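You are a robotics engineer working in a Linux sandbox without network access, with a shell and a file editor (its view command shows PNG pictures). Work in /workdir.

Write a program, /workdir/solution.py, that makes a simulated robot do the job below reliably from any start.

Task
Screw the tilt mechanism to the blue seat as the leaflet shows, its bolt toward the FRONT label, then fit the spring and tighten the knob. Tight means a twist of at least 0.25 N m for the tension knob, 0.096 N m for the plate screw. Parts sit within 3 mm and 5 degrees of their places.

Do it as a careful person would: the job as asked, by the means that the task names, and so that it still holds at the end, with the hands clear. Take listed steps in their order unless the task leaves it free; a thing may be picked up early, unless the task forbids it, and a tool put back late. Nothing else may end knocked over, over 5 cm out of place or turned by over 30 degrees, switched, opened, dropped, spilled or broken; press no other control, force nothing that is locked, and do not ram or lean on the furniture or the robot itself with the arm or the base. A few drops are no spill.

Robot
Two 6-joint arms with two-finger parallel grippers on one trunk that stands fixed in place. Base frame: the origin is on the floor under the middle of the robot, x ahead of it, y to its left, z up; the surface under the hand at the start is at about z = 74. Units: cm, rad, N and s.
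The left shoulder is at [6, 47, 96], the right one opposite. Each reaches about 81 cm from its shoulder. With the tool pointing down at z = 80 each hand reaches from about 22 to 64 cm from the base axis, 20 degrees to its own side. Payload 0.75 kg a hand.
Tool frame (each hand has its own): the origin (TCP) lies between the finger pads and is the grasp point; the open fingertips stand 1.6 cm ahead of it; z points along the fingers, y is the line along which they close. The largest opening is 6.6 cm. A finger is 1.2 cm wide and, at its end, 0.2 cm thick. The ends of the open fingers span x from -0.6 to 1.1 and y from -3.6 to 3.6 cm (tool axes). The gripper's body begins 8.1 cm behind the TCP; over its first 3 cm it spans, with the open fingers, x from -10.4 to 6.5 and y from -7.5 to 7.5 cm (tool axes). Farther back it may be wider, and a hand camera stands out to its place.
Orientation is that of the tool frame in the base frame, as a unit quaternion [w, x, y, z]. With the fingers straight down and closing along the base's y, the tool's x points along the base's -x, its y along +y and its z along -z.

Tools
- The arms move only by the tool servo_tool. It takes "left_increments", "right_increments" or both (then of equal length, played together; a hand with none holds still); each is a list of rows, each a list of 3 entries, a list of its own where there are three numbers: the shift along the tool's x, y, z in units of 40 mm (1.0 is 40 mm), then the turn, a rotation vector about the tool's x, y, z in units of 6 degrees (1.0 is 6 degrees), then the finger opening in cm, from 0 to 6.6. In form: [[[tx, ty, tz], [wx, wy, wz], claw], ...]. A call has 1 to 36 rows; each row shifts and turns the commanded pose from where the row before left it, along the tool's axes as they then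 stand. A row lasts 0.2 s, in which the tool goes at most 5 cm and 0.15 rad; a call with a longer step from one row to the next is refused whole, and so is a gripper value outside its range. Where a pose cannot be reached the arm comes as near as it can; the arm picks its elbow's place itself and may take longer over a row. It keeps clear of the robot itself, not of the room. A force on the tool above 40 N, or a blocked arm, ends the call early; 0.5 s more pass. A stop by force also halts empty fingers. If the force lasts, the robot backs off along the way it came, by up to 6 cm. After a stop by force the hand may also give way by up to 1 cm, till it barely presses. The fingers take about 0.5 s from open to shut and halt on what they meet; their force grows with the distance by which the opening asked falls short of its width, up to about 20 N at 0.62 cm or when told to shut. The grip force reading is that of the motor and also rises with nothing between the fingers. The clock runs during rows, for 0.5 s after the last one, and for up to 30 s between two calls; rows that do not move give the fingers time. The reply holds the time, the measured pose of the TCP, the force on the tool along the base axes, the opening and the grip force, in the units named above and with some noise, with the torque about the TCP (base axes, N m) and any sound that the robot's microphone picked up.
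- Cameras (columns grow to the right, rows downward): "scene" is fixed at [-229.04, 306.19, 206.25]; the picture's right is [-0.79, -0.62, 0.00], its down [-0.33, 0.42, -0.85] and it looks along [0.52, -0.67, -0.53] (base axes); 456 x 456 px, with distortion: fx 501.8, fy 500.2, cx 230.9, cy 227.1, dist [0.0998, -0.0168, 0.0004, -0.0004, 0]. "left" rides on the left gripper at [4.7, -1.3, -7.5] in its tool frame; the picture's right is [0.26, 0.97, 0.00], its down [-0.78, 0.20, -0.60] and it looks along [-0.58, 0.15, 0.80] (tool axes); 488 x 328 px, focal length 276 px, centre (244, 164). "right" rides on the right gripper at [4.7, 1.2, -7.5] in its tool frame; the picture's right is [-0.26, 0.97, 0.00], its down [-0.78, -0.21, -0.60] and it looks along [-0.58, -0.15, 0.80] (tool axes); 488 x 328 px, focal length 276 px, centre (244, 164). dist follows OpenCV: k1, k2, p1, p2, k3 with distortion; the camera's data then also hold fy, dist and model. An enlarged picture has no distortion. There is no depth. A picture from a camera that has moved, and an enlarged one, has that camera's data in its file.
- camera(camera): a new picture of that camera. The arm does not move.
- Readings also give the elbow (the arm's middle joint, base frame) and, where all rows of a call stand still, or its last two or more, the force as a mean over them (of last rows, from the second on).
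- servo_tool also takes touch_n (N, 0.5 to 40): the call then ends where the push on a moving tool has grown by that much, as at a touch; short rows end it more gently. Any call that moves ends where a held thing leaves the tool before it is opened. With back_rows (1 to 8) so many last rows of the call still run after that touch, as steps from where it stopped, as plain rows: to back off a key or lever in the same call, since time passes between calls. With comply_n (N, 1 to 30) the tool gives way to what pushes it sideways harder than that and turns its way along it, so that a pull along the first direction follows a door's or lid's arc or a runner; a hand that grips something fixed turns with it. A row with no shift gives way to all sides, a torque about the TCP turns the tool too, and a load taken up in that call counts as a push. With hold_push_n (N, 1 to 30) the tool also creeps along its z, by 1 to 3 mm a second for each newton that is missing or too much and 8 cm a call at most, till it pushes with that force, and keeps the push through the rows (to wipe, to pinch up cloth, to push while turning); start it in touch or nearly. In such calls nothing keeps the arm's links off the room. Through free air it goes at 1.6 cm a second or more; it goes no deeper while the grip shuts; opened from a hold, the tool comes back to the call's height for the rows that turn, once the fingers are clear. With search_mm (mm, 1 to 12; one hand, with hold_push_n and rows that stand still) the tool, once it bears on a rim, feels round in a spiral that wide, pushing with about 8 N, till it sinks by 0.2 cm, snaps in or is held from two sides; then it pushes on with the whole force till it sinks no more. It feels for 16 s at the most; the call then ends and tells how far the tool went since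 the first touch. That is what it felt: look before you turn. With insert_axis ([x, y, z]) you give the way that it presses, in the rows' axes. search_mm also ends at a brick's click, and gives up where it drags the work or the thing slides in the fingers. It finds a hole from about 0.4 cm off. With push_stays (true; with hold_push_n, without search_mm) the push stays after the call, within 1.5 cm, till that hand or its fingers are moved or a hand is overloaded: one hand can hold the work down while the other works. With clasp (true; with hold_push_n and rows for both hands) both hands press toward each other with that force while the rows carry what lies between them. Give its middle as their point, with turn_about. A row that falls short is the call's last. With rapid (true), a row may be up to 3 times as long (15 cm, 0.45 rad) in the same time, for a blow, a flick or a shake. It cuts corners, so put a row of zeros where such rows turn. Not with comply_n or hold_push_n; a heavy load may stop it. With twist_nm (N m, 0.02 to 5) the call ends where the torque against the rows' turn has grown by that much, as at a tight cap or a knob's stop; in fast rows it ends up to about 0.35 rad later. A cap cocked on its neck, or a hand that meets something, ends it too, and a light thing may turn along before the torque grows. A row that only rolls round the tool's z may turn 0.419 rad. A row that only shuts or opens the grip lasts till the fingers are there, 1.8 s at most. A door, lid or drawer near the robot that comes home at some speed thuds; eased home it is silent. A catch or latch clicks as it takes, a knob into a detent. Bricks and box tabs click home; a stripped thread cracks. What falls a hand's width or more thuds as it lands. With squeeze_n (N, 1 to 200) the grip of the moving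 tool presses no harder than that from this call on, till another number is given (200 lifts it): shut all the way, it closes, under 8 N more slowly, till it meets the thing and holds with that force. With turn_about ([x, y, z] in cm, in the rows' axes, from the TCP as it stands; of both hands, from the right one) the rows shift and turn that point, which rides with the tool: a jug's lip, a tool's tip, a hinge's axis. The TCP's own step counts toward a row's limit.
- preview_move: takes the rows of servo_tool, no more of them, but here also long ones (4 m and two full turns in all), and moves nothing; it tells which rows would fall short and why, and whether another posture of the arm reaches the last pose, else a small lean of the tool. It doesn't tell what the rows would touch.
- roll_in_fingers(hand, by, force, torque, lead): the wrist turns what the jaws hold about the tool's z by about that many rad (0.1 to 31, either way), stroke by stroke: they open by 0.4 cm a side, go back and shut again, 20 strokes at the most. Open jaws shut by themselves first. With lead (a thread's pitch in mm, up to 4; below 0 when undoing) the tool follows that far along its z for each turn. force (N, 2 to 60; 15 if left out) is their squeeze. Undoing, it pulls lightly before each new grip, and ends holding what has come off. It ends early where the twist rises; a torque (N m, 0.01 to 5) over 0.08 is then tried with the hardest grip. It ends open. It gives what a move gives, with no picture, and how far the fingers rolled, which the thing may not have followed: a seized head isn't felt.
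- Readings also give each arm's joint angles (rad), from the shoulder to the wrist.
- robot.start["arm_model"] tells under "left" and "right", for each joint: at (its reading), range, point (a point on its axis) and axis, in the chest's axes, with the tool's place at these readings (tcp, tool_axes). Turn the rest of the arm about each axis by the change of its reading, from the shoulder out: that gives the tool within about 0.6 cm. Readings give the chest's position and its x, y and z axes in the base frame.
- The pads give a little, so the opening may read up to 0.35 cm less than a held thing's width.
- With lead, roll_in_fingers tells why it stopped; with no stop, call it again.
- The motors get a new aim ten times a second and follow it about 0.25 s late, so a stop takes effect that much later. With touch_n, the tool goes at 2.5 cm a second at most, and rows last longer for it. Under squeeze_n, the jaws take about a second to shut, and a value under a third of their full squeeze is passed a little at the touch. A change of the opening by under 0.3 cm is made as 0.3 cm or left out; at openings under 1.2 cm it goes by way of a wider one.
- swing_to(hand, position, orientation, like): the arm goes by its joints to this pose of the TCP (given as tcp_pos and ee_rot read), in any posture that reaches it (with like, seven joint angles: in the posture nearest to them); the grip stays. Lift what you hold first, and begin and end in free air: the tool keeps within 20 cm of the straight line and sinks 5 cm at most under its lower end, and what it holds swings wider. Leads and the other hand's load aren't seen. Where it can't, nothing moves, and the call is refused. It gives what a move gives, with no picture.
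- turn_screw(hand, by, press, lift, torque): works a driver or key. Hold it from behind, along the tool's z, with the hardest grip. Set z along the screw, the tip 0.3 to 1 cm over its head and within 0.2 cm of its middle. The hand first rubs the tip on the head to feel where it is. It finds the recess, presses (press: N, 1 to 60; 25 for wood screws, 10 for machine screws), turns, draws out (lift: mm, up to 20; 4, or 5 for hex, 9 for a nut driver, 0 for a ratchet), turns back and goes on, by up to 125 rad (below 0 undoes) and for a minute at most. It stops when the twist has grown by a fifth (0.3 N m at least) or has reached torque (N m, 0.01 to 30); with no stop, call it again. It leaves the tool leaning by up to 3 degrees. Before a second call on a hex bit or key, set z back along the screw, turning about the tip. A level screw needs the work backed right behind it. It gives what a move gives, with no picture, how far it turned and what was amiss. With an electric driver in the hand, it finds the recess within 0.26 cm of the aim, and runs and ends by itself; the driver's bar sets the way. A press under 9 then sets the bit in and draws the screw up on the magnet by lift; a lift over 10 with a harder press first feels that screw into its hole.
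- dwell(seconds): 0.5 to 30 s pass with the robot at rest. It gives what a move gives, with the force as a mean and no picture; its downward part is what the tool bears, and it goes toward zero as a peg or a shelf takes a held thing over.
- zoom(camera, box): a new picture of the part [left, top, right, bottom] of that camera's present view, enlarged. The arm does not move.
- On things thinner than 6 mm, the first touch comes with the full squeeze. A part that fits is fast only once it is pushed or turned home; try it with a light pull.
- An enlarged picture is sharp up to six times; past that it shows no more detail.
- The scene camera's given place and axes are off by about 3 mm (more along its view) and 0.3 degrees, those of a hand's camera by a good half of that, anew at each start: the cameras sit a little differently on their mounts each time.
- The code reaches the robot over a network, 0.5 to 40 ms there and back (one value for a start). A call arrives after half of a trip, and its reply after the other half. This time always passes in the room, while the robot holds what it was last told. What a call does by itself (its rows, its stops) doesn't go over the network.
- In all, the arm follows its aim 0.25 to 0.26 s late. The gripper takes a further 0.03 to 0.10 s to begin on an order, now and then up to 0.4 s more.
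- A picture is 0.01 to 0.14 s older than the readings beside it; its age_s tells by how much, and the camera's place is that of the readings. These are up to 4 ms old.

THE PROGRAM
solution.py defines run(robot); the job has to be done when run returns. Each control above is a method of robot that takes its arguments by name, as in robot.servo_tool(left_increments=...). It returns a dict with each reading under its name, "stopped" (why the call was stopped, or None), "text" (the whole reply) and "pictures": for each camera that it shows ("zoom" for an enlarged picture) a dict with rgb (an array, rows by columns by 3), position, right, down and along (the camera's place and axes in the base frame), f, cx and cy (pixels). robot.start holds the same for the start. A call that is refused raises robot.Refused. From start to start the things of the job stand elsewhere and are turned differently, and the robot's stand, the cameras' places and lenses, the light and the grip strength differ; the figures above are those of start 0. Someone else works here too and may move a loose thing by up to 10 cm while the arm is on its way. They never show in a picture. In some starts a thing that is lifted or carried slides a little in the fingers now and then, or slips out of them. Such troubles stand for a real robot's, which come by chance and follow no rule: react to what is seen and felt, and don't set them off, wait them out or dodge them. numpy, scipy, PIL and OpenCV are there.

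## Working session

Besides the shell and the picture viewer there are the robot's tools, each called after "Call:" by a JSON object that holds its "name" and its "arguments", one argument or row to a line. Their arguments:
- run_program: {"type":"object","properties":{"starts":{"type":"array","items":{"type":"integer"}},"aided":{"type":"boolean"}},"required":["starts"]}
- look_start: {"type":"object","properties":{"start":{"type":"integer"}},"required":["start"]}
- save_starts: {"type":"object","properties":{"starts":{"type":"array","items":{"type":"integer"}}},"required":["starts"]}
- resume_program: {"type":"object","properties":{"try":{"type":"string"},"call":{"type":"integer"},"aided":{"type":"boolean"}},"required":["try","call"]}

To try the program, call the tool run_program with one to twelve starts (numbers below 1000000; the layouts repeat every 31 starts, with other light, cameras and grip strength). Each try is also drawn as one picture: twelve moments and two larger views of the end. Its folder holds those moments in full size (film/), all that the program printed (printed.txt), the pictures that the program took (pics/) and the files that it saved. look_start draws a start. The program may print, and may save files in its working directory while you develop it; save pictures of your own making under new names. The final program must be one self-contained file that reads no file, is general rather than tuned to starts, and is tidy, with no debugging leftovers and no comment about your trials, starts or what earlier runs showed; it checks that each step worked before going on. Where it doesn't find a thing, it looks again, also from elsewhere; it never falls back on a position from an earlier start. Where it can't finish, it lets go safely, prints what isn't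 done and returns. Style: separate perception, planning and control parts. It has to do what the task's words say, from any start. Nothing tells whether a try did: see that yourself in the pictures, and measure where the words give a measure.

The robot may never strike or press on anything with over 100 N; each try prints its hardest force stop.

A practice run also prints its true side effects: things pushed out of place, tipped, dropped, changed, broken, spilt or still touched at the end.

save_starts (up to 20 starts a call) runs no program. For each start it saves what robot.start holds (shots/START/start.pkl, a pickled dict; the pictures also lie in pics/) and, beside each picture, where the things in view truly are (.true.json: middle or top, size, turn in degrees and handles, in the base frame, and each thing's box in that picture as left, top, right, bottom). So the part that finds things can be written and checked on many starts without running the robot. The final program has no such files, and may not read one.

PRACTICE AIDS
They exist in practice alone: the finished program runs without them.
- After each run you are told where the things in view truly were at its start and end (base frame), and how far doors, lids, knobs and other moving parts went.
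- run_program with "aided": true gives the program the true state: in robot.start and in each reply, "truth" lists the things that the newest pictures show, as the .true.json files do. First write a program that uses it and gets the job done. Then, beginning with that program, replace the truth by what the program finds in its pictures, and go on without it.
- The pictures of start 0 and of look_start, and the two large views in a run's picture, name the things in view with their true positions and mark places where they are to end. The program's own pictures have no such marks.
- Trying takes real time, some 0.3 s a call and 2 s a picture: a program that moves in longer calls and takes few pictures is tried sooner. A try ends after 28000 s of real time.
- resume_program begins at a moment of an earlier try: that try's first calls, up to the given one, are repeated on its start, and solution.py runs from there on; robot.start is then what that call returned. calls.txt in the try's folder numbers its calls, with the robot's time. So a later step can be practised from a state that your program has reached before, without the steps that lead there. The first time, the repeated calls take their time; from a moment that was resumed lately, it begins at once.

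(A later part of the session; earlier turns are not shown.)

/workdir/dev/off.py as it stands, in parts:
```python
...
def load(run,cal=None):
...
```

```bash
cd /workdir && awk -F'[# ]' '$2>=1216 && $2<=1236' runs/098_start118/o.txt | sed 's/  */ /g' | cut -c1-330; python - <<'E'
import pickle,numpy as np
np.set_printoptions(precision=3,suppress=True,linewidth=170)
L=pickle.load(open('runs/098_start118/log.pkl','rb'))
for i in range(1214,1232):
    n,kw,o=L[i]
    if 'right_tcp_pos' in o: print(i,n,kw.get('hand',[k for k in kw if 'incr' in k]),np.round(kw.get('like',[]),2),o['right_tcp_pos'],o['right_joint angles'],o['right_force'],o['stopped'])
E
echo; cat runs/098*/o.txt runs/088*/o.txt | grep ' sink ' | awk '{print $4}' | sort | uniq -c; cat src/40_planning.py
```

```text
#1216 press [-0.104 -0.194 -1.143] 1
#1220 out 3 [0.045 0.277 0.892] 0.033108926341001155
#1224 body 0.82
#1225 bit 0.66 [ 0.025 -0.152 -0.01 ]
#1225 look [-0.1 0.123 0.085] [ 0.598 0.382 -0.115]
#1225 travel False [array([65., -9., 99.]), array([ 64., -14., 99.]), array([ 56., -3., 107.]), array([ 38., 0., 102.])]
#1228 travel True [array([ 56., -2., 101.]), array([ 61., -13., 113.]), array([ 62., -35., 110.]), array([ 61., -38., 100.])]
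#1233 body 0.85
#1234 bit 0.62 [ 0.018 -0.092 0.012]
#1234 look [ 0.016 1.659 -0.394] [ 6.248 -0.114 0.042]
#1235 mouth 0.76 [ 0.03 -0.03 0. ]
1214 dwell [] [] [64.12, -9.07, 95.69] [0.663, 0.719, 0.0, 1.346, -2.231, 0.384, -0.874] [1.4, 1.1, 8.5] None
1215 swing_to right [ 0.66  0.72  0.    1.37 -2.29  0.38 -0.81] [63.97, -9.04, 95.45] [0.663, 0.721, 0.0, 1.356, -2.274, 0.387, -0.822] [2.2, 1.6, 7.3] None
1216 dwell [] [] [63.69, -8.64, 95.42] [0.668, 0.721, 0.0, 1.358, -2.293, 0.387, -0.838] [0.7, -0.6, 8.6] None
1217 swing_to right [ 0.67  0.69  0.    1.34 -2.3   0.39 -0.83] [63.69, -8.57, 95.41] [0.668, 0.719, 0.0, 1.358, -2.295, 0.387, -0.836] [0.3, -0.2, -3.8] None
1218 swing_to right [ 0.66  0.69  0.    1.32 -2.34  0.34 -0.83] [63.75, -8.27, 95.42] [0.66, 0.719, 0.0, 1.349, -2.334, 0.342, -0.836] [-3.6, -2.5, -5.7] None
1219 swing_to right [ 0.67  0.69  0.    1.31 -2.25  0.34 -0.93] [63.81, -7.95, 95.82] [0.665, 0.719, 0.0, 1.33, -2.272, 0.33, -0.899] [-1.1, -0.5, -3.5] None
1220 swing_to right [ 0.67  0.69  0.    1.28 -2.13  0.33 -1.05] [63.98, -7.87, 96.24] [0.67, 0.719, 0.0, 1.307, -2.15, 0.325, -1.026] [-1.8, -0.7, -4.5] None
1221 swing_to right [ 0.68  0.69  0.    1.23 -1.89  0.33 -1.3 ] [64.25, -7.48, 97.45] [0.682, 0.719, 0.0, 1.253, -1.909, 0.325, -1.274] [-1.7, -0.4, -3.8] None
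1222 swing_to right [ 0.69  0.69  0.    1.13 -1.44  0.35 -1.77] [64.69, -7.17, 99.4] [0.693, 0.721, 0.0, 1.15, -1.445, 0.349, -1.759] [-0.9, -1.9, -4.3] None
1223 dwell [] [] [64.7, -7.17, 99.44] [0.693, 0.721, 0.0, 1.148, -1.442, 0.349, -1.759] [-0.2, -0.9, -5.0] None
1226 swing_to right [ 0.77  0.68  0.    1.23 -1.71  0.85 -1.4 ] [63.14, -12.43, 100.05] [0.766, 0.719, 0.0, 1.239, -1.707, 0.84, -1.4] [2.6, 3.6, -2.3] None
1227 swing_to right [ 0.96  0.55  0.    1.19 -1.66  0.78 -1.58] [54.34, -0.22, 102.92] [0.981, 0.681, 0.0, 1.208, -1.658, 0.789, -1.576] [6.8, 13.8, -11.6] None
1228 swing_to right [ 0.82  0.5   0.    1.34 -1.72 -0.15 -1.75] [55.33, -0.5, 102.07] [0.949, 0.681, 0.0, 1.22, -1.658, 0.716, -1.597] [-1.4, -2.3, -2.2] stopped (right hand): the arm was blocked; the commanded pose is now the measured one
1229 servo_tool ['right_increments'] [] [59.5, -11.68, 115.81] [0.81, 0.476, 0.0, 1.129, -1.388, 0.826, -1.866] [2.1, 3.2, -5.5] None
1230 servo_tool ['right_increments'] [] [61.35, -34.07, 112.6] [0.513, 0.278, 0.0, 1.508, -1.468, 0.932, -1.508] [4.3, 3.4, -2.5] None
1231 servo_tool ['right_increments'] [] [60.88, -36.39, 102.26] [0.478, 0.37, 0.0, 1.73, -1.691, 0.929, -1.107] [0.5, -0.1, -2.2] None

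    109 0.0
     55 0.17
     14 0.33

# ======================================================================================
# Planning
# ======================================================================================

class Box:
    """An obstacle: the span from low to high in some frame, with its upright edges rounded by a radius."""

    def __init__(self, low, high, frame=Pose(), corner=0.0):
        self.centre = frame(np.add(low, high) / 2)
        self.R = frame.R
        self.half = np.subtract(high, low) / 2
        self.corner = corner

    def raised(self, height):
        """The same box with its top higher."""
        return Box(-self.half, self.half + height * UP, Pose(self.centre, self.R), self.corner)

    def distance(self, points):
        d = np.abs((points - self.centre) @ self.R) - self.half
        if self.corner:
            d = np.stack([np.linalg.norm(np.maximum(d[..., :2] + self.corner, 0), axis=-1) - self.corner, d[..., 2]], -1)
        return np.linalg.norm(np.maximum(d, 0), axis=-1) + np.minimum(d.max(-1), 0)

    def blocks(self, eye, points):
        """Which lines of sight from the eye to the points pass through the box."""
        a = (eye - self.centre) @ self.R
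        d = (np.atleast_2d(points) - eye) @ self.R + 1e-9
        t0, t1 = (-self.half - a) / d, (self.half - a) / d
        return np.maximum(np.minimum(t0, t1).max(-1), 0) < np.minimum(np.maximum(t0, t1).min(-1), 0.97)


class Body:
    """Spheres (x, y, z, radius) that cover an arm, its gripper and what that holds."""

    FINGERTIP = [(0.0, 0.1, 1.0, 0.7), (0.1, 0.3, -0.5, 1.1)]
    FINGER = [(0.2, 0.7, -2.5, 1.7), (-1.3, 1.2, -5.0, 1.7), (1.9, 1.2, -5.0, 1.7)]
    PALM = ([(x, y, -8.4, 1.8) for x in (-1.1, 1.1) for y in (-6.3, -3.2, 0.0, 3.2, 6.3)]
            + [(-1.2, 0, -11.5, 3.7), (-6.0, 0, -12.0, 2.9), (-9.3, 0, -11.4, 3.2), (-1.0, 0, -15.5, 3.5)])
    ALONG = np.linspace(0.0, 1.0, 8)[:, None]
    STRENGTH = 1025.0

    def __init__(self, arm):
        self.arm = arm
        self.opening = 6.6
        self.load = np.zeros((0, 4))
        self.weight = 0.0

    def moment(self, postures):
        """For each posture, the load on the shoulder (N cm)."""
        elbow, wrist, R = self.arm.links(postures)
        out = np.linalg.norm((wrist - self.arm.shoulder)[:, :2], axis=1, keepdims=True)
        out = (wrist - self.arm.shoulder) * [1, 1, 0] / out
        elbow, wrist, tool = ((v * out).sum(1) for v in (elbow - self.arm.shoulder, wrist - self.arm.shoulder, R[:, :, 2]))
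        return 8.2 * elbow + 10.1 * wrist + 66 * tool + 1.12 * self.weight * (wrist + self.arm.hand * tool)

    def overloaded(self, postures):
        """For each posture, whether the shoulder can only hold or sink there."""
        return self.moment(postures) > self.STRENGTH

    def hand_spheres(self, tips, load):
        fingers = [(x, side * (y + self.opening / 2), z, r) for side in (-1, 1)
                   for x, y, z, r in self.FINGER + (self.FINGERTIP if tips else [])]
        camera = [(3.3, 1.2 * self.arm.side, -8.6, 1.0), (5.3, 1.2 * self.arm.side, -8.0, 1.4)]
        return np.vstack([fingers, self.PALM, camera] + ([self.load] if tips and load else []))

    def spheres(self, postures, tips=True, load=True):
        """Centres (posture, sphere, xyz) and radii: eight on the forearm, eight on the upper arm, then the hand."""
        elbow, wrist, R = self.arm.links(postures)
        hand = self.hand_spheres(tips, load)
        centres = np.concatenate([
            wrist[:, None] + self.ALONG * (elbow - wrist)[:, None],
            elbow[:, None] + 0.7 * self.ALONG * (self.arm.shoulder - elbow)[:, None],
            wrist[:, None] + (hand[:, :3] + [0, 0, self.arm.hand]) @ R.transpose(0, 2, 1)], axis=1)
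        return centres, np.r_[[3.4] * 8, [4.5] * 8, hand[:, 3]]


Grip = namedtuple("Grip", "cost pose before opening style")


class Planner:
    """Finds postures and paths for one arm among the obstacles and the other arm."""

    MARGIN = 2.0
    LEVER = np.array([50.0, 55.0, 45.0, 16.0, 24.0, 13.0])
    STYLES = [(lean, 0) for lean in (0, 15, 27, 38, 43, 48, 52, 56)] + [(lean, 180) for lean in (15, 27, 34, 41, 48)]
    AZIMUTHS = (0, 10, -10, 25, -25, 45, -45, 70, -70, 100, -100, 135, -135, 180)
    TRUNK = Box([-30, -60, 0], [12, 60, 99]), Box([-30, -40, 0], [15.2, 40, 95]), Box([-30, -18, 0], [12, 18, 190])

    def __init__(self, body, obstacles):
        """obstacles maps names to lists of boxes."""
        self.body = body
        self.arm = body.arm
        self.obstacles = obstacles
        self.other = None
        self.shunned = np.zeros((0, 6))
        self.random = np.random.default_rng(0)

    def boxes(self, ignore):
        return [box for name, boxes in self.obstacles.items() if name not in ignore for box in boxes]

    def clearance(self, postures, ignore=(), tips=True):
        """For each posture, the least distance to anything that it should not touch."""
        centres, radii = self.body.spheres(postures, tips)
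        hand, sizes = centres[:, 16:], radii[16:]
        gaps = [box.distance(centres) - radii for box in self.boxes(ignore)]
        gaps += [box.distance(hand) - sizes for box in self.TRUNK]
        gaps.append(self.gaps(hand, sizes, centres[:, 3:16], radii[3:16]) + 1.5)
        if "other arm" not in ignore:
            gaps.append(self.gaps(centres, radii, *self.other.body.spheres(self.other.q)) - 0.5)
        return np.min([gap.min(1) for gap in gaps], axis=0)

    @staticmethod
    def gaps(a, ra, b, rb):
        square = (a * a).sum(-1)[..., None] + (b * b).sum(-1)[:, None] - 2 * a @ b.transpose(0, 2, 1)
        return (np.sqrt(np.maximum(square, 0)) - rb).min(-1) - ra

    def strain(self, q):
        """How awkward a posture is: stretched, near a joint's end, with the wrist nearly straight, or shunned."""
        room = np.minimum(q - Arm.LOW, Arm.HIGH - q)
        return (np.sum(np.maximum(0.3 - room, 0)) * 6 + max(0.35 - abs(q[4]), 0) * 8
                + max(0.65 - q[2], 0) * 5 + max(q[2] - 2.3, 0) * 2 + np.sum(self.distance(self.shunned, q) < 12))

    def shun(self, q):
        """Notes a posture in which something went wrong, so that later plans prefer others."""
        self.shunned = np.vstack([self.shunned, q])

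    def distance(self, a, b):
        return np.linalg.norm((a - b) * self.LEVER, axis=-1)

    def line(self, start, goal, step=2.0):
        """Postures along a straight line from a posture to a pose; None if a part is out of reach."""
        begin = self.arm.tool(start)
        count = max(1, math.ceil(max(norm(goal.p - begin.p), 20 * norm(log_rot(goal.R @ begin.R.T))) / step))
        path = [start]
        for i in range(1, count + 1):
            q = self.arm.solve(begin.toward(goal, i / count), path[-1], 0.02)
            if q is None or np.abs(q - path[-1]).max() > 0.7:
                return None
            path.append(q)
        return path

    def vantages(self, target, distance, slant, count, ignore=(), margin=3.0):
        """Random free postures whose camera looks at a target from a range of distances and of angles to the vertical."""
        found = []
        for _ in range(60 * count):
            turns = self.random.uniform([-math.pi, slant[0], -math.pi], [math.pi, slant[1], math.pi])
            R = leaning(*turns)
            sight = R @ unit(np.r_[self.random.normal(size=2) * [0.1, 0.15] + [0, -0.1], 1.0])
            camera = Pose(target - sight * self.random.uniform(*distance), R)
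            found += [q for q in self.arm.postures(camera @ self.arm.mount.inverse(), 0.1) if abs(q[4]) > 0.15]
            if len(found) >= 3 * count:
                break
        found = np.array(found).reshape(-1, 6)
        return list(found[self.clearance(found, ignore) > margin]) if len(found) else []

    def in_sight(self, q, points, ignore=(), border=12):
        """Which points the camera would show at a posture, with nothing in the way."""
        view = View(self.arm, q, self.body.opening, spheres=self.other.cover())
        seen, eye = view.shows(points, border, 0.5), view.pose.p
        for box in self.boxes(ignore):
            seen &= ~box.blocks(eye, points)
        return seen

    def in_order(self, start, postures):
        """The postures, each time going on to the nearest."""
        left, ordered = list(postures), [start]
        while left:
            ordered.append(left.pop(int(self.distance(np.array(left), ordered[-1]).argmin())))
        return ordered[1:]

    def leg(self, a, b, steady):
        """Close-set postures from a to b: a straight joint move, or one that keeps the hand's tilt."""
        count = 2 + int(self.distance(a, b) / 2.0)
        return self.arm.between(a, b, count + 1) if steady else np.linspace(a, b, count)

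    def route(self, start, goal, steady=False, ignore=(), rounds=500):
        """The corners of a free path between two postures, or None."""
        ends = np.array([start, goal])
        at_ends = self.clearance(ends, ignore)
        bearable = max(Body.STRENGTH, self.body.moment(ends).max() + 20)

        def free(a, b, sense=1):
            """How far one gets from a toward b (with sense -1: in coming from there); None if nowhere."""
            steps = self.leg(a, b, steady)
            if steps is None:
                return None
            near_ends = (at_ends - 0.3 + 0.12 * self.distance(steps[:, None], ends)).min(1)
            good = self.clearance(steps, ignore) >= np.minimum(self.MARGIN, near_ends)
            lifting = sense * np.diff(steps[:, 1]) < -0.001
            good[1:] &= self.body.moment(steps[1:]) < np.where(lifting, Body.STRENGTH, bearable)
            return b if good.all() else steps[good.argmin() - 2] if good.argmin() > 3 else None

        if steady and start[4] * goal[4] < 0:
            return None
        path = self._arch(start, goal, free) or self._grow(start, goal, free, steady, rounds)
        return path and self._shorten(path, free, steady)

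    def _arch(self, start, goal, free):
        """The direct path, or the lowest that goes up, across and down; None if these are blocked."""
        if free(start, goal) is goal:
            return [start, goal]
        ends = [self.arm.tool(q) for q in (start, goal)]
        for top in max(end.p[2] for end in ends) + np.array([0.1, 1.5, 3, 5, 8, 12]):
            corners = [self.arm.solve(end.shifted((top - end.p[2]) * UP), q) for end, q in zip(ends, (start, goal))]
            path = [start, *corners, goal]
            if all(q is not None for q in corners) and all(free(a, b) is b for a, b in zip(path, path[1:])):
                return path
        return None

    def _sample(self, anchor, steady):
        """A random posture round another one, likelier above it and nearer to the robot."""
        if not steady and self.body.overloaded(anchor)[0] and self.random.random() < 0.7:
            change = self.random.normal([0, 0, 0.08, 0, 0, 0], [0.1, 0, 0.2, 0.7, 0.7, 0.7])
            return np.clip(anchor + change, Arm.LOW + 0.05, Arm.HIGH - 0.05)
        pose = self.arm.tool(anchor)
        while True:
            wide = self.random.random()
            turn = rot_z(self.random.normal() * 1.5 * wide)
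            if not steady:
                turn = turn @ exp_rot(self.random.normal(size=3) * 0.6 * wide)
            shift = (self.random.normal(size=3) * [16, 22, 9] + [-4, 0, 10]) * wide + 2 * UP
            found = [q for q in self.arm.postures(Pose(pose.p + shift, turn @ pose.R))
                     if not steady or q[4] * anchor[4] > 0]
            if found:
                return found[self.random.integers(len(found))]

    def _grow(self, start, goal, free, steady, rounds):
        """Grows a tree from each end until they meet."""
        trees = [[(start, None)], [(goal, None)]]

        def reach(tree, target):
            index = int(self.distance(np.array([q for q, _ in tree]), target).argmin())
            reached = free(tree[index][0], target, 1 if tree is trees[0] else -1)
            if reached is not None:
                tree.append((reached, index))
            return reached

        for turn in range(rounds):
            one, other = trees[turn % 2], trees[1 - turn % 2]
            anchors = trees[self.random.integers(2)]
            reached = reach(one, self._sample(anchors[int(len(anchors) * self.random.random() ** 2)][0], steady))
            if reached is not None and reach(other, reached) is reached:
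                halves = []
                for tree in trees:
                    halves.append([tree[-1]])
                    while halves[-1][-1][1] is not None:
                        halves[-1].append(tree[halves[-1][-1][1]])
                return [q for q, _ in halves[0][::-1] + halves[1][1:]]
        return None

    def _shorten(self, path, free, steady):
        def without_detours(path):
            kept = [0]
            while kept[-1] < len(path) - 1:
                kept.append(next(j for j in range(len(path) - 1, kept[-1], -1)
                                 if j == kept[-1] + 1 or free(path[kept[-1]], path[j]) is path[j]))
            return [path[i] for i in kept]

        path = without_detours(path)
        for _ in range(14 * (len(path) - 2)):
            i = self.random.integers(1, len(path) - 1)
            side = self.leg(path[i], path[i + self.random.choice([-1, 1])], steady)
            across = self.leg(path[i - 1], path[i + 1], steady)
            if across is not None:
                side = self.leg(path[i], across[self.random.integers(len(across))], steady)
            moved = None if side is None else side[len(side) // 3]
            if moved is not None and free(path[i - 1], moved) is moved and free(moved, path[i + 1]) is path[i + 1]:
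                path[i] = moved
        return without_detours(path)

    def grips(self, kind, place, back, head_on=False, styles=STYLES, ignore=()):
        """The ways to grip a round thing at a place, each leaned from its axis and rolled in one of the styles."""
        azimuths = self.arm.bearing(place.p) - place.yaw + np.radians(self.AZIMUTHS) if place.R[2, 2] > 0.99 else [0.0]
        return [grip._replace(style=style) for style, azimuth in itertools.product(styles, azimuths) for grip in self.reaches(
            kind, place, kind.grasp(place, place.R @ leaning(azimuth, *np.radians(style))), kind.OPENING, back, head_on, ignore)]

    def reaches(self, kind, place, pose, opening, back, head_on, ignore=()):
        """The grips that bring the open fingers to a pose round a thing, or as low as the ground under it lets them.

        The hand comes from back cm above, or, head on, from that far back along its fingers.
        """
        ignore = (*ignore, kind.NAME, "other arm")
        ground = min(place([0, 0, z])[2] - radius * norm(place.R[2, :2]) for z, radius in kind.PROFILE)
        tips = np.array([(x, side * (opening / 2 + 0.2), 1.6) for x in (-0.6, 0.6) for side in (-1, 1)])
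        pose = pose.shifted(max(0.0, ground + 0.04 - pose(tips)[:, 2].min()) * UP)
        if pose.R[2, 2] > -0.5 or (place.R[2, 2] < 0.99 and any(box.distance(pose(tips)).min() < -0.3 for box in self.boxes(ignore))):
            return []
        kept, self.body.opening = self.body.opening, opening
        stands = self.stands(pose, pose.R[:, 2] if head_on else -UP, back, ignore)
        self.body.opening = kept
        lean = math.acos(min(1.0, -pose.R[2, 2]))
        return [Grip(strain + (lean / deg(45)) ** 2 + 0.1 * np.abs(q[3:]).sum(), pose, before, opening, None)
                for strain, q, before in stands]

    def pair(self, takes, puts):
        """Of grips for taking and for putting, the best two of one style; None if there are no such."""
        def cost(take, put):
            flipped = take.before[4] * put.before[4] < 0
            return take.cost + put.cost + self.distance(take.before, put.before) / 150 + 2 * flipped

        return min(((take, put) for take in takes for put in puts if take.style == put.style),
                   key=lambda pair: cost(*pair), default=None)

    def stroke(self, point, ignore=()):
        """Postures 5 degrees apart for the longest clockwise turn of the tool about the vertical through a point."""
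        best, bearing = (0.0, []), self.arm.bearing(point)
        for lean in (0, 20, 30, 40, 48, 55, 62):
            run = []
            for azimuth in range(160, -161, -5):
                pose = Pose(point, leaning(bearing + deg(azimuth), deg(lean)))
                found = [q for q in self.arm.postures(pose, 0.08) if q[4] > 0.15 and q[2] > 0.5
                         and self.clearance([q], ignore)[0] > 1.2 and self.line(q, pose.shifted(5.5 * UP))]
                run = run + found if run and found and np.abs(found[0] - run[-1]).max() < 0.5 else found
                best = max(best, (len(run) * (1 - lean / 250), run), key=lambda option: option[0])
        return best[1]

    def stands(self, pose, way, back, ignore=(), margin=0.5):
        """The postures for a pose that the hand can come up to along a way: (strain, posture, posture back cm before)."""
        found = []
        for q in self.arm.postures(pose, 0.04):
            path = self.line(q, pose.shifted(-back * np.asarray(way))) if q[2] > 0.42 and abs(q[4]) > 0.12 else None
            if path is not None and path[-1][2] > 0.3 and self.clearance(path, ignore, tips=False).min() > margin:
                found.append((max(self.strain(path[0]), self.strain(path[-1])), q, path[-1]))
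        return sorted(found, key=lambda stand: stand[0])
```

```bash
cd /workdir && cat dev/ed.py; cat src/25_parts.py | sed -n '/^class Screw\b/,/^class Spring/p;/^class Knob/,/^class ToolBlock/p' | head -90; sed -n '/^def search(/,/^def /p' src/20_vision.py; cat src/61_salvage.py
```

```text
def sub(f,a,b,n=1):
    import glob
    f=glob.glob('/workdir/src/%s*.py'%f)[0] if len(f)==2 else f
    s=open(f).read(); assert a in s,(f,a); open(f,'w').write(s.replace(a,b,n))
def cut(f,a,b,new=''):
    import glob
    f=glob.glob('/workdir/src/%s*.py'%f)[0] if len(f)==2 else f
    s=open(f).read(); i=s.index(a); j=s.index(b,i+1) if b else len(s); open(f,'w').write(s[:i]+new+s[j:])
class Screw:
    """Frame: the middle of the head's top."""

    NAME = "screw"
    TIP = np.array([0.0, 0.0, -2.0])
    STANDING = Seat.TOP + 1.3
    ON_PLATE = [Outline.circle([0, 0, 0], 0.41, count=70), Outline.circle([0, 0, -0.13], 0.525, count=70, glossy=True)]
    ON_WOOD = [Outline.circle([0, 0, -0.13], 0.525, -1, count=90, shade=redness)]
    PROFILE = [(0, 0.41), (-0.13, 0.525), (-0.38, 0.525), (-0.38, 0.3), (-1.9, 0.3), (-2.0, 0.21)]
    LOOK, SIZE, TILTS = Patch(PROFILE, glitter), 2.0, (0, 79, 180)
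    SPHERES = [(0, 0, -0.3, 0.55), (0, 0, -1.6, 0.4)]
    OPENING, WIDTHS, NEAR = 2.4, (0.88, 1.12), 0.8

    @staticmethod
    def grasp(place, R):
        """The tool's pose that holds the head by the lower corner of the fingertips."""
        return Pose(place(-0.25 * UP) - R @ [-0.33 * R[2, 0], 0.0, 1.3], R)


class Spring:
class Knob:
    NAME, STEP, PERIOD, SCORE, SHARE = "tension knob", 0.15, 0, 0.55, 0.5
    HEIGHT, GRIP, SEATED = 4.8, 3.4, Seat.TOP + 6.25
    EDGES = [Outline.circle([0, 0, HEIGHT], 2.08), Outline.circle([0, 0, HEIGHT], 0.42, -1, count=24)]
    PROFILE = [(0, 2.25), (0.8, 2.68), (4.2, 2.65), (HEIGHT, 2.35)]
    LOOK, SIZE, TILTS = Contour(PROFILE, [(0, 1.72, -1), (HEIGHT, 2.08, 1)]), 6.0, (0, 90, 180)
    BOXES = [((-2.6, -2.6, 0), (2.6, 2.6, HEIGHT))]
    SPHERES = [(0, 0, 2.4, 3.3)]
    OPENING, WIDTHS, NEAR = 6.6, (4.3, 5.5), 5.2
    TRAVEL = 0.75

    @classmethod
    def grasp(cls, place, R):
        return Pose(place(cls.GRIP * UP), R)


class ToolBlock:
def search(views, outlines, centre, half, step, yaws=(0.0,), count=1, needed=0.6):
    """The places within half of a centre where level outlines match the views best: (score, pose) pairs."""
    rim = math.ceil(max(np.linalg.norm(o.points[:, :2], axis=1).max() for o in outlines) / step) + 1
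    outlines = outlines + [Outline(o.points - abs(o.depth) * UP, o.outward, o.shade) for o in outlines if abs(o.depth) > 1]
    layers = []
    for z, shade, glossy in dict.fromkeys((o.points[0, 2], o.shade, o.glossy) for o in outlines):
        plans = [Plan(view, centre + z * UP, half + rim * step, step) for view in views]
        own = [o for o in outlines if (o.points[0, 2], o.shade, o.glossy) == (z, shade, glossy)]
        maps = [[*facing(*plan.slopes(shade), glossy), plan.seen] for plan in plans]
        layers.append((np.vstack([o.points for o in own]), np.vstack([o.outward for o in own]), glossy,
                       np.sum(maps, axis=0, dtype=np.float32)))
    enough = 1.15 * needed * sum(len(o.points) for o in outlines) * min(len(views), 1.5)
    best = turn = None
    for yaw in yaws:
        sums = 0
        for points, outward, glossy, maps in layers:
            cells = np.round(points @ rot_z(yaw).T / step).astype(int) + rim
            kernels = np.zeros((3, 2 * rim + 1, 2 * rim + 1), np.float32)
            for kernel, values in zip(kernels, [*facing(*(outward @ rot_z(yaw).T).T[:2], glossy), 1.0]):
                np.add.at(kernel, (cells[:, 1], cells[:, 0]), values)
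            sums = sums + np.array([cv2.filter2D(image, -1, kernel)[rim:-rim, rim:-rim]
                                    for image, kernel in zip(maps, kernels)])
        score = (sums[0] + sums[1]) / np.maximum(sums[2], enough)
        turn = np.full(score.shape, yaw) if best is None else np.where(score > best, yaw, turn)
        best = score if best is None else np.maximum(best, score)
    return peaks(best, turn, centre, step, count, rim)


def resting(profile, tilt):


class Salvage:
    """Finds round things that have fallen, and lays them out so that a hand can stand them up."""

    def __init__(self, bench):
        self.bench = bench
        self.views = []   # the pictures of the spot that was examined last

    def levels(self, point, half):
        """The point on each level of the ground round about it."""
        spread = np.linspace(-half, half, 5)
        levels = {round(self.bench.ground(point + offset)[2], 2) for offset in grid(spread, spread).reshape(-1, 3)}
        return [np.r_[point[:2], level] for level in sorted(levels)]

    def examine(self, hand, kind, spot):
        """Looks closely at a point of the ground from several sides; gives the thing's pose if it lies there."""
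        middle = spot + 0.3 * kind.SIZE * UP
        points = middle + grid([-0.5, 0.5], [-0.5, 0.5]) * kind.SIZE
        self.views, distance = [], np.array([17, 27]) + max(0.0, 1.5 * kind.SIZE - 9)
        for slant in np.radians([(8, 32), (30, 55)]):
            if len(self.views) < 2:
                self.views += [hand.picture(middle, 2.6 * kind.SIZE)
                               for _ in self.bench.watch(hand, points, distance, slant, 3, 4, [kind.NAME])]
        score, pose = fit_fallen(self.views, kind, self.levels(spot, 1.0)) if len(self.views) > 1 else (0.0, None)
        dbg('examine', kind.NAME, spot, round(score, 2), pose and (pose.p, pose.R[:, 2]))
        if score < kind.LOOK.sure:
            return None
        z, radius = np.transpose(kind.PROFILE)
        self.bench.obstacles[kind.NAME] = [Box((-max(radius), -max(radius), min(z)), (max(radius), max(radius), max(z)), pose)]
        return pose

    def find(self, kind, spot, known=()):
        """Searches ever wider squares round a spot, the likeliest places first; known are those of like things."""
        bench, known, span = self.bench, list(known), 9 + kind.SIZE
        hand, spots = bench.nearer(spot), []
        bench.park(bench.other(hand))
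        bench.obstacles[kind.NAME] = [bench.obstacles[name][0].raised(kind.SIZE - 1.5) for name in ("table", "seat")]

        def examined(least, count):
            for score, place in sorted(spots, key=lambda found: -found[0]):
                if count and score > least and all(norm((place - other)[:2]) > 0.6 * kind.SIZE for other in known):
                    dbg('likely', round(score, 2), place)
                    known.append(place)
                    count, pose = count - 1, self.examine(hand, kind, place)
                    if pose is not None:
                        return pose
            return None

        for half in (5, 12, 20, 28):
            count = math.ceil(half / (0.35 * span))
            spread = (np.arange(count) - (count - 1) / 2) * 2 * half / count
            tiles = np.array([self.bench.ground(spot + offset) + 0.5 * UP for offset in grid(spread, spread).reshape(-1, 3)])
            looks = np.zeros(len(tiles), int)
            for _ in bench.watch(hand, tiles, (22, 32), (0, deg(35)), 3, 2 * count + 1, [kind.NAME]):
                for k in np.flatnonzero(hand.planner.in_sight(hand.q, tiles, [kind.NAME]) & (looks < 3)):
                    looks[k] += 1
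                    spots += [(score - norm((place - spot)[:2]) / 150, place)
                              for score, place in self.likely(hand.picture(tiles[k], 0.7 * span + 2 * kind.SIZE), kind, tiles[k], 0.6 * span)]
                if pose := examined(0.52, 2):
                    return pose
            if pose := examined(0.0, 4):
                return pose
        raise Failure(f"the {kind.NAME} that fell was not found")

    def likely(self, view, kind, centre, half):
        """The points of the ground at which a picture shows something like the thing, with their scores."""
        spots, levels = [], self.levels(centre, half)
        for level in (b for a, b in zip([np.zeros(3)] + levels, levels) if b[2] > a[2] + 0.5):
            for score, pose in spot_fallen(view, kind, level, half):
                spot = np.r_[pose(middle_of(kind))[:2], level[2]]
                if any(abs(other[2] - level[2]) < 0.5 for other in self.levels(spot, 0.8)):
                    spots.append((score, spot))
        return spots

    def pinches(self, hand, kind, place):
        """Any ways to get the fingers round a fallen thing, the best first: those that close across it."""
        found, (length, width) = [], (np.ptp(kind.PROFILE, axis=0)[0], 2 * np.max(kind.PROFILE, axis=0)[1])
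        for azimuth, lean, roll in itertools.product(range(0, 360, 30), (8, 30, 45, 57), (0, 180)):
            R = leaning(math.atan2(place.R[1, 2], place.R[0, 2]) + deg(azimuth), deg(lean), deg(roll))
            askew = abs(R[:, 1] @ place.R[:, 2])
            if length * askew + width * (1 - askew) < Hand.OPEN or askew < 0.6:
                opening = min(Hand.OPEN, kind.OPENING + 0.5 * kind.SIZE * askew)
                pose = kind.grasp(place, R) if askew < 0.1 else Pose(place(middle_of(kind)) - 1.2 * R[:, 2], R)
                found += [grip._replace(cost=grip.cost + 3 * askew)
                          for grip in hand.planner.reaches(kind, place, pose, opening, kind.NEAR + 2.5, True)]
        return sorted(found, key=lambda grip: grip.cost)

    def free_spots(self, kind, place):
        """Points of the ground with room round them: close to a place, else on the seat or to the left of it."""
        bench, point = self.bench, place(middle_of(kind))
        own = np.r_[point[:2], min(bench.ground(point)[2], TABLE if point[2] < Seat.TOP else math.inf)]
        spots = [own] + [own + min(2.2 * kind.SIZE, 13) * rot_z(deg(angle))[:, 0] for angle in (0, 45, -45, 90, -90, 135, -135)]
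        spots += [*bench.seat(Seat.FREE), np.array([42.0, bench.seat.p[1] + 32, TABLE])]
        boxes = bench.right.planner.boxes([kind.NAME])
        return [spot for spot in spots if len(self.levels(spot, 0.6 * kind.SIZE)) == 1
                and abs(bench.ground(spot)[2] - spot[2]) < 0.1 and min(box.distance(spot + 2.5 * UP) for box in boxes) > 2.1]

    def lay_out(self, kind, place, usable):
        """Moves a fallen thing to a free spot where it lies so that usable holds for its pose; gives that spot."""
        bench, spheres = self.bench, np.array(kind.SPHERES)
        takes = sorted(((hand, grip) for hand in (bench.right, bench.left) for grip in self.pinches(hand, kind, place)),
                       key=lambda take: take[1].cost)
        tilts = min(math.acos(max(-1.0, place.R[2, 2])), deg(110)), deg(max(kind.TILTS[:2]))
        for spot, turn in itertools.product(self.free_spots(kind, place), (180, 140, 220, 90, 270, 0)):
            target, lying = (Pose(spot, rot_z(bench.nearer(spot).arm.bearing(spot) + deg(turn))) @ resting(kind.PROFILE, tilt)
                             for tilt in tilts)
            if any((box.distance(target(spheres[:, :3])) < spheres[:, 3] - 1.0).any() for box in bench.right.planner.boxes([kind.NAME])):
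                continue
            options = []
            for hand, take in takes:
                if len(options) < 4:
                    held = place.inverse() @ take.pose
                    spin = math.atan2(-target.R[2, 1], -target.R[2, 0]) - math.atan2(held.R[1, 2], held.R[0, 2])
                    options += [(take.cost + put.cost + hand.planner.distance(take.before, put.before) / 150, hand, take, put)
                                for put in hand.planner.reaches(kind, target, target @ Pose(R=rot_z(spin)) @ held,
                                                                take.opening, kind.NEAR + 2.5, False)]
            if options and usable(lying):
                _, hand, take, put = min(options, key=lambda option: option[0])
                dbg('lay out', hand.name, spot, turn, take.cost, take.pose.R[:, 2], put.pose.R[:, 2])
                bench.make_room(hand, take.before)
                held = hand.pick_up(kind, place, take)
                return place(middle_of(kind)) if held is None else self.set_down(hand, kind, held, target, put)
        raise Failure(f"the {kind.NAME} that fell is out of reach")

    def set_down(self, hand, kind, held, place, grip):
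        """Puts the held thing down at a place and lets go; gives where its middle is then."""
        goal = Pose(place.p - grip.pose.R @ held.p, grip.pose.R)
        self.bench.make_room(hand, grip.before)
        hand.travel(grip.before)
        hand.step(goal.shifted(1.0 * UP))
        hand.approach(goal.shifted(0.7 * UP), tries=2)
        hand.advance(goal)
        hand.let_go(kind)
        return place(middle_of(kind))
```

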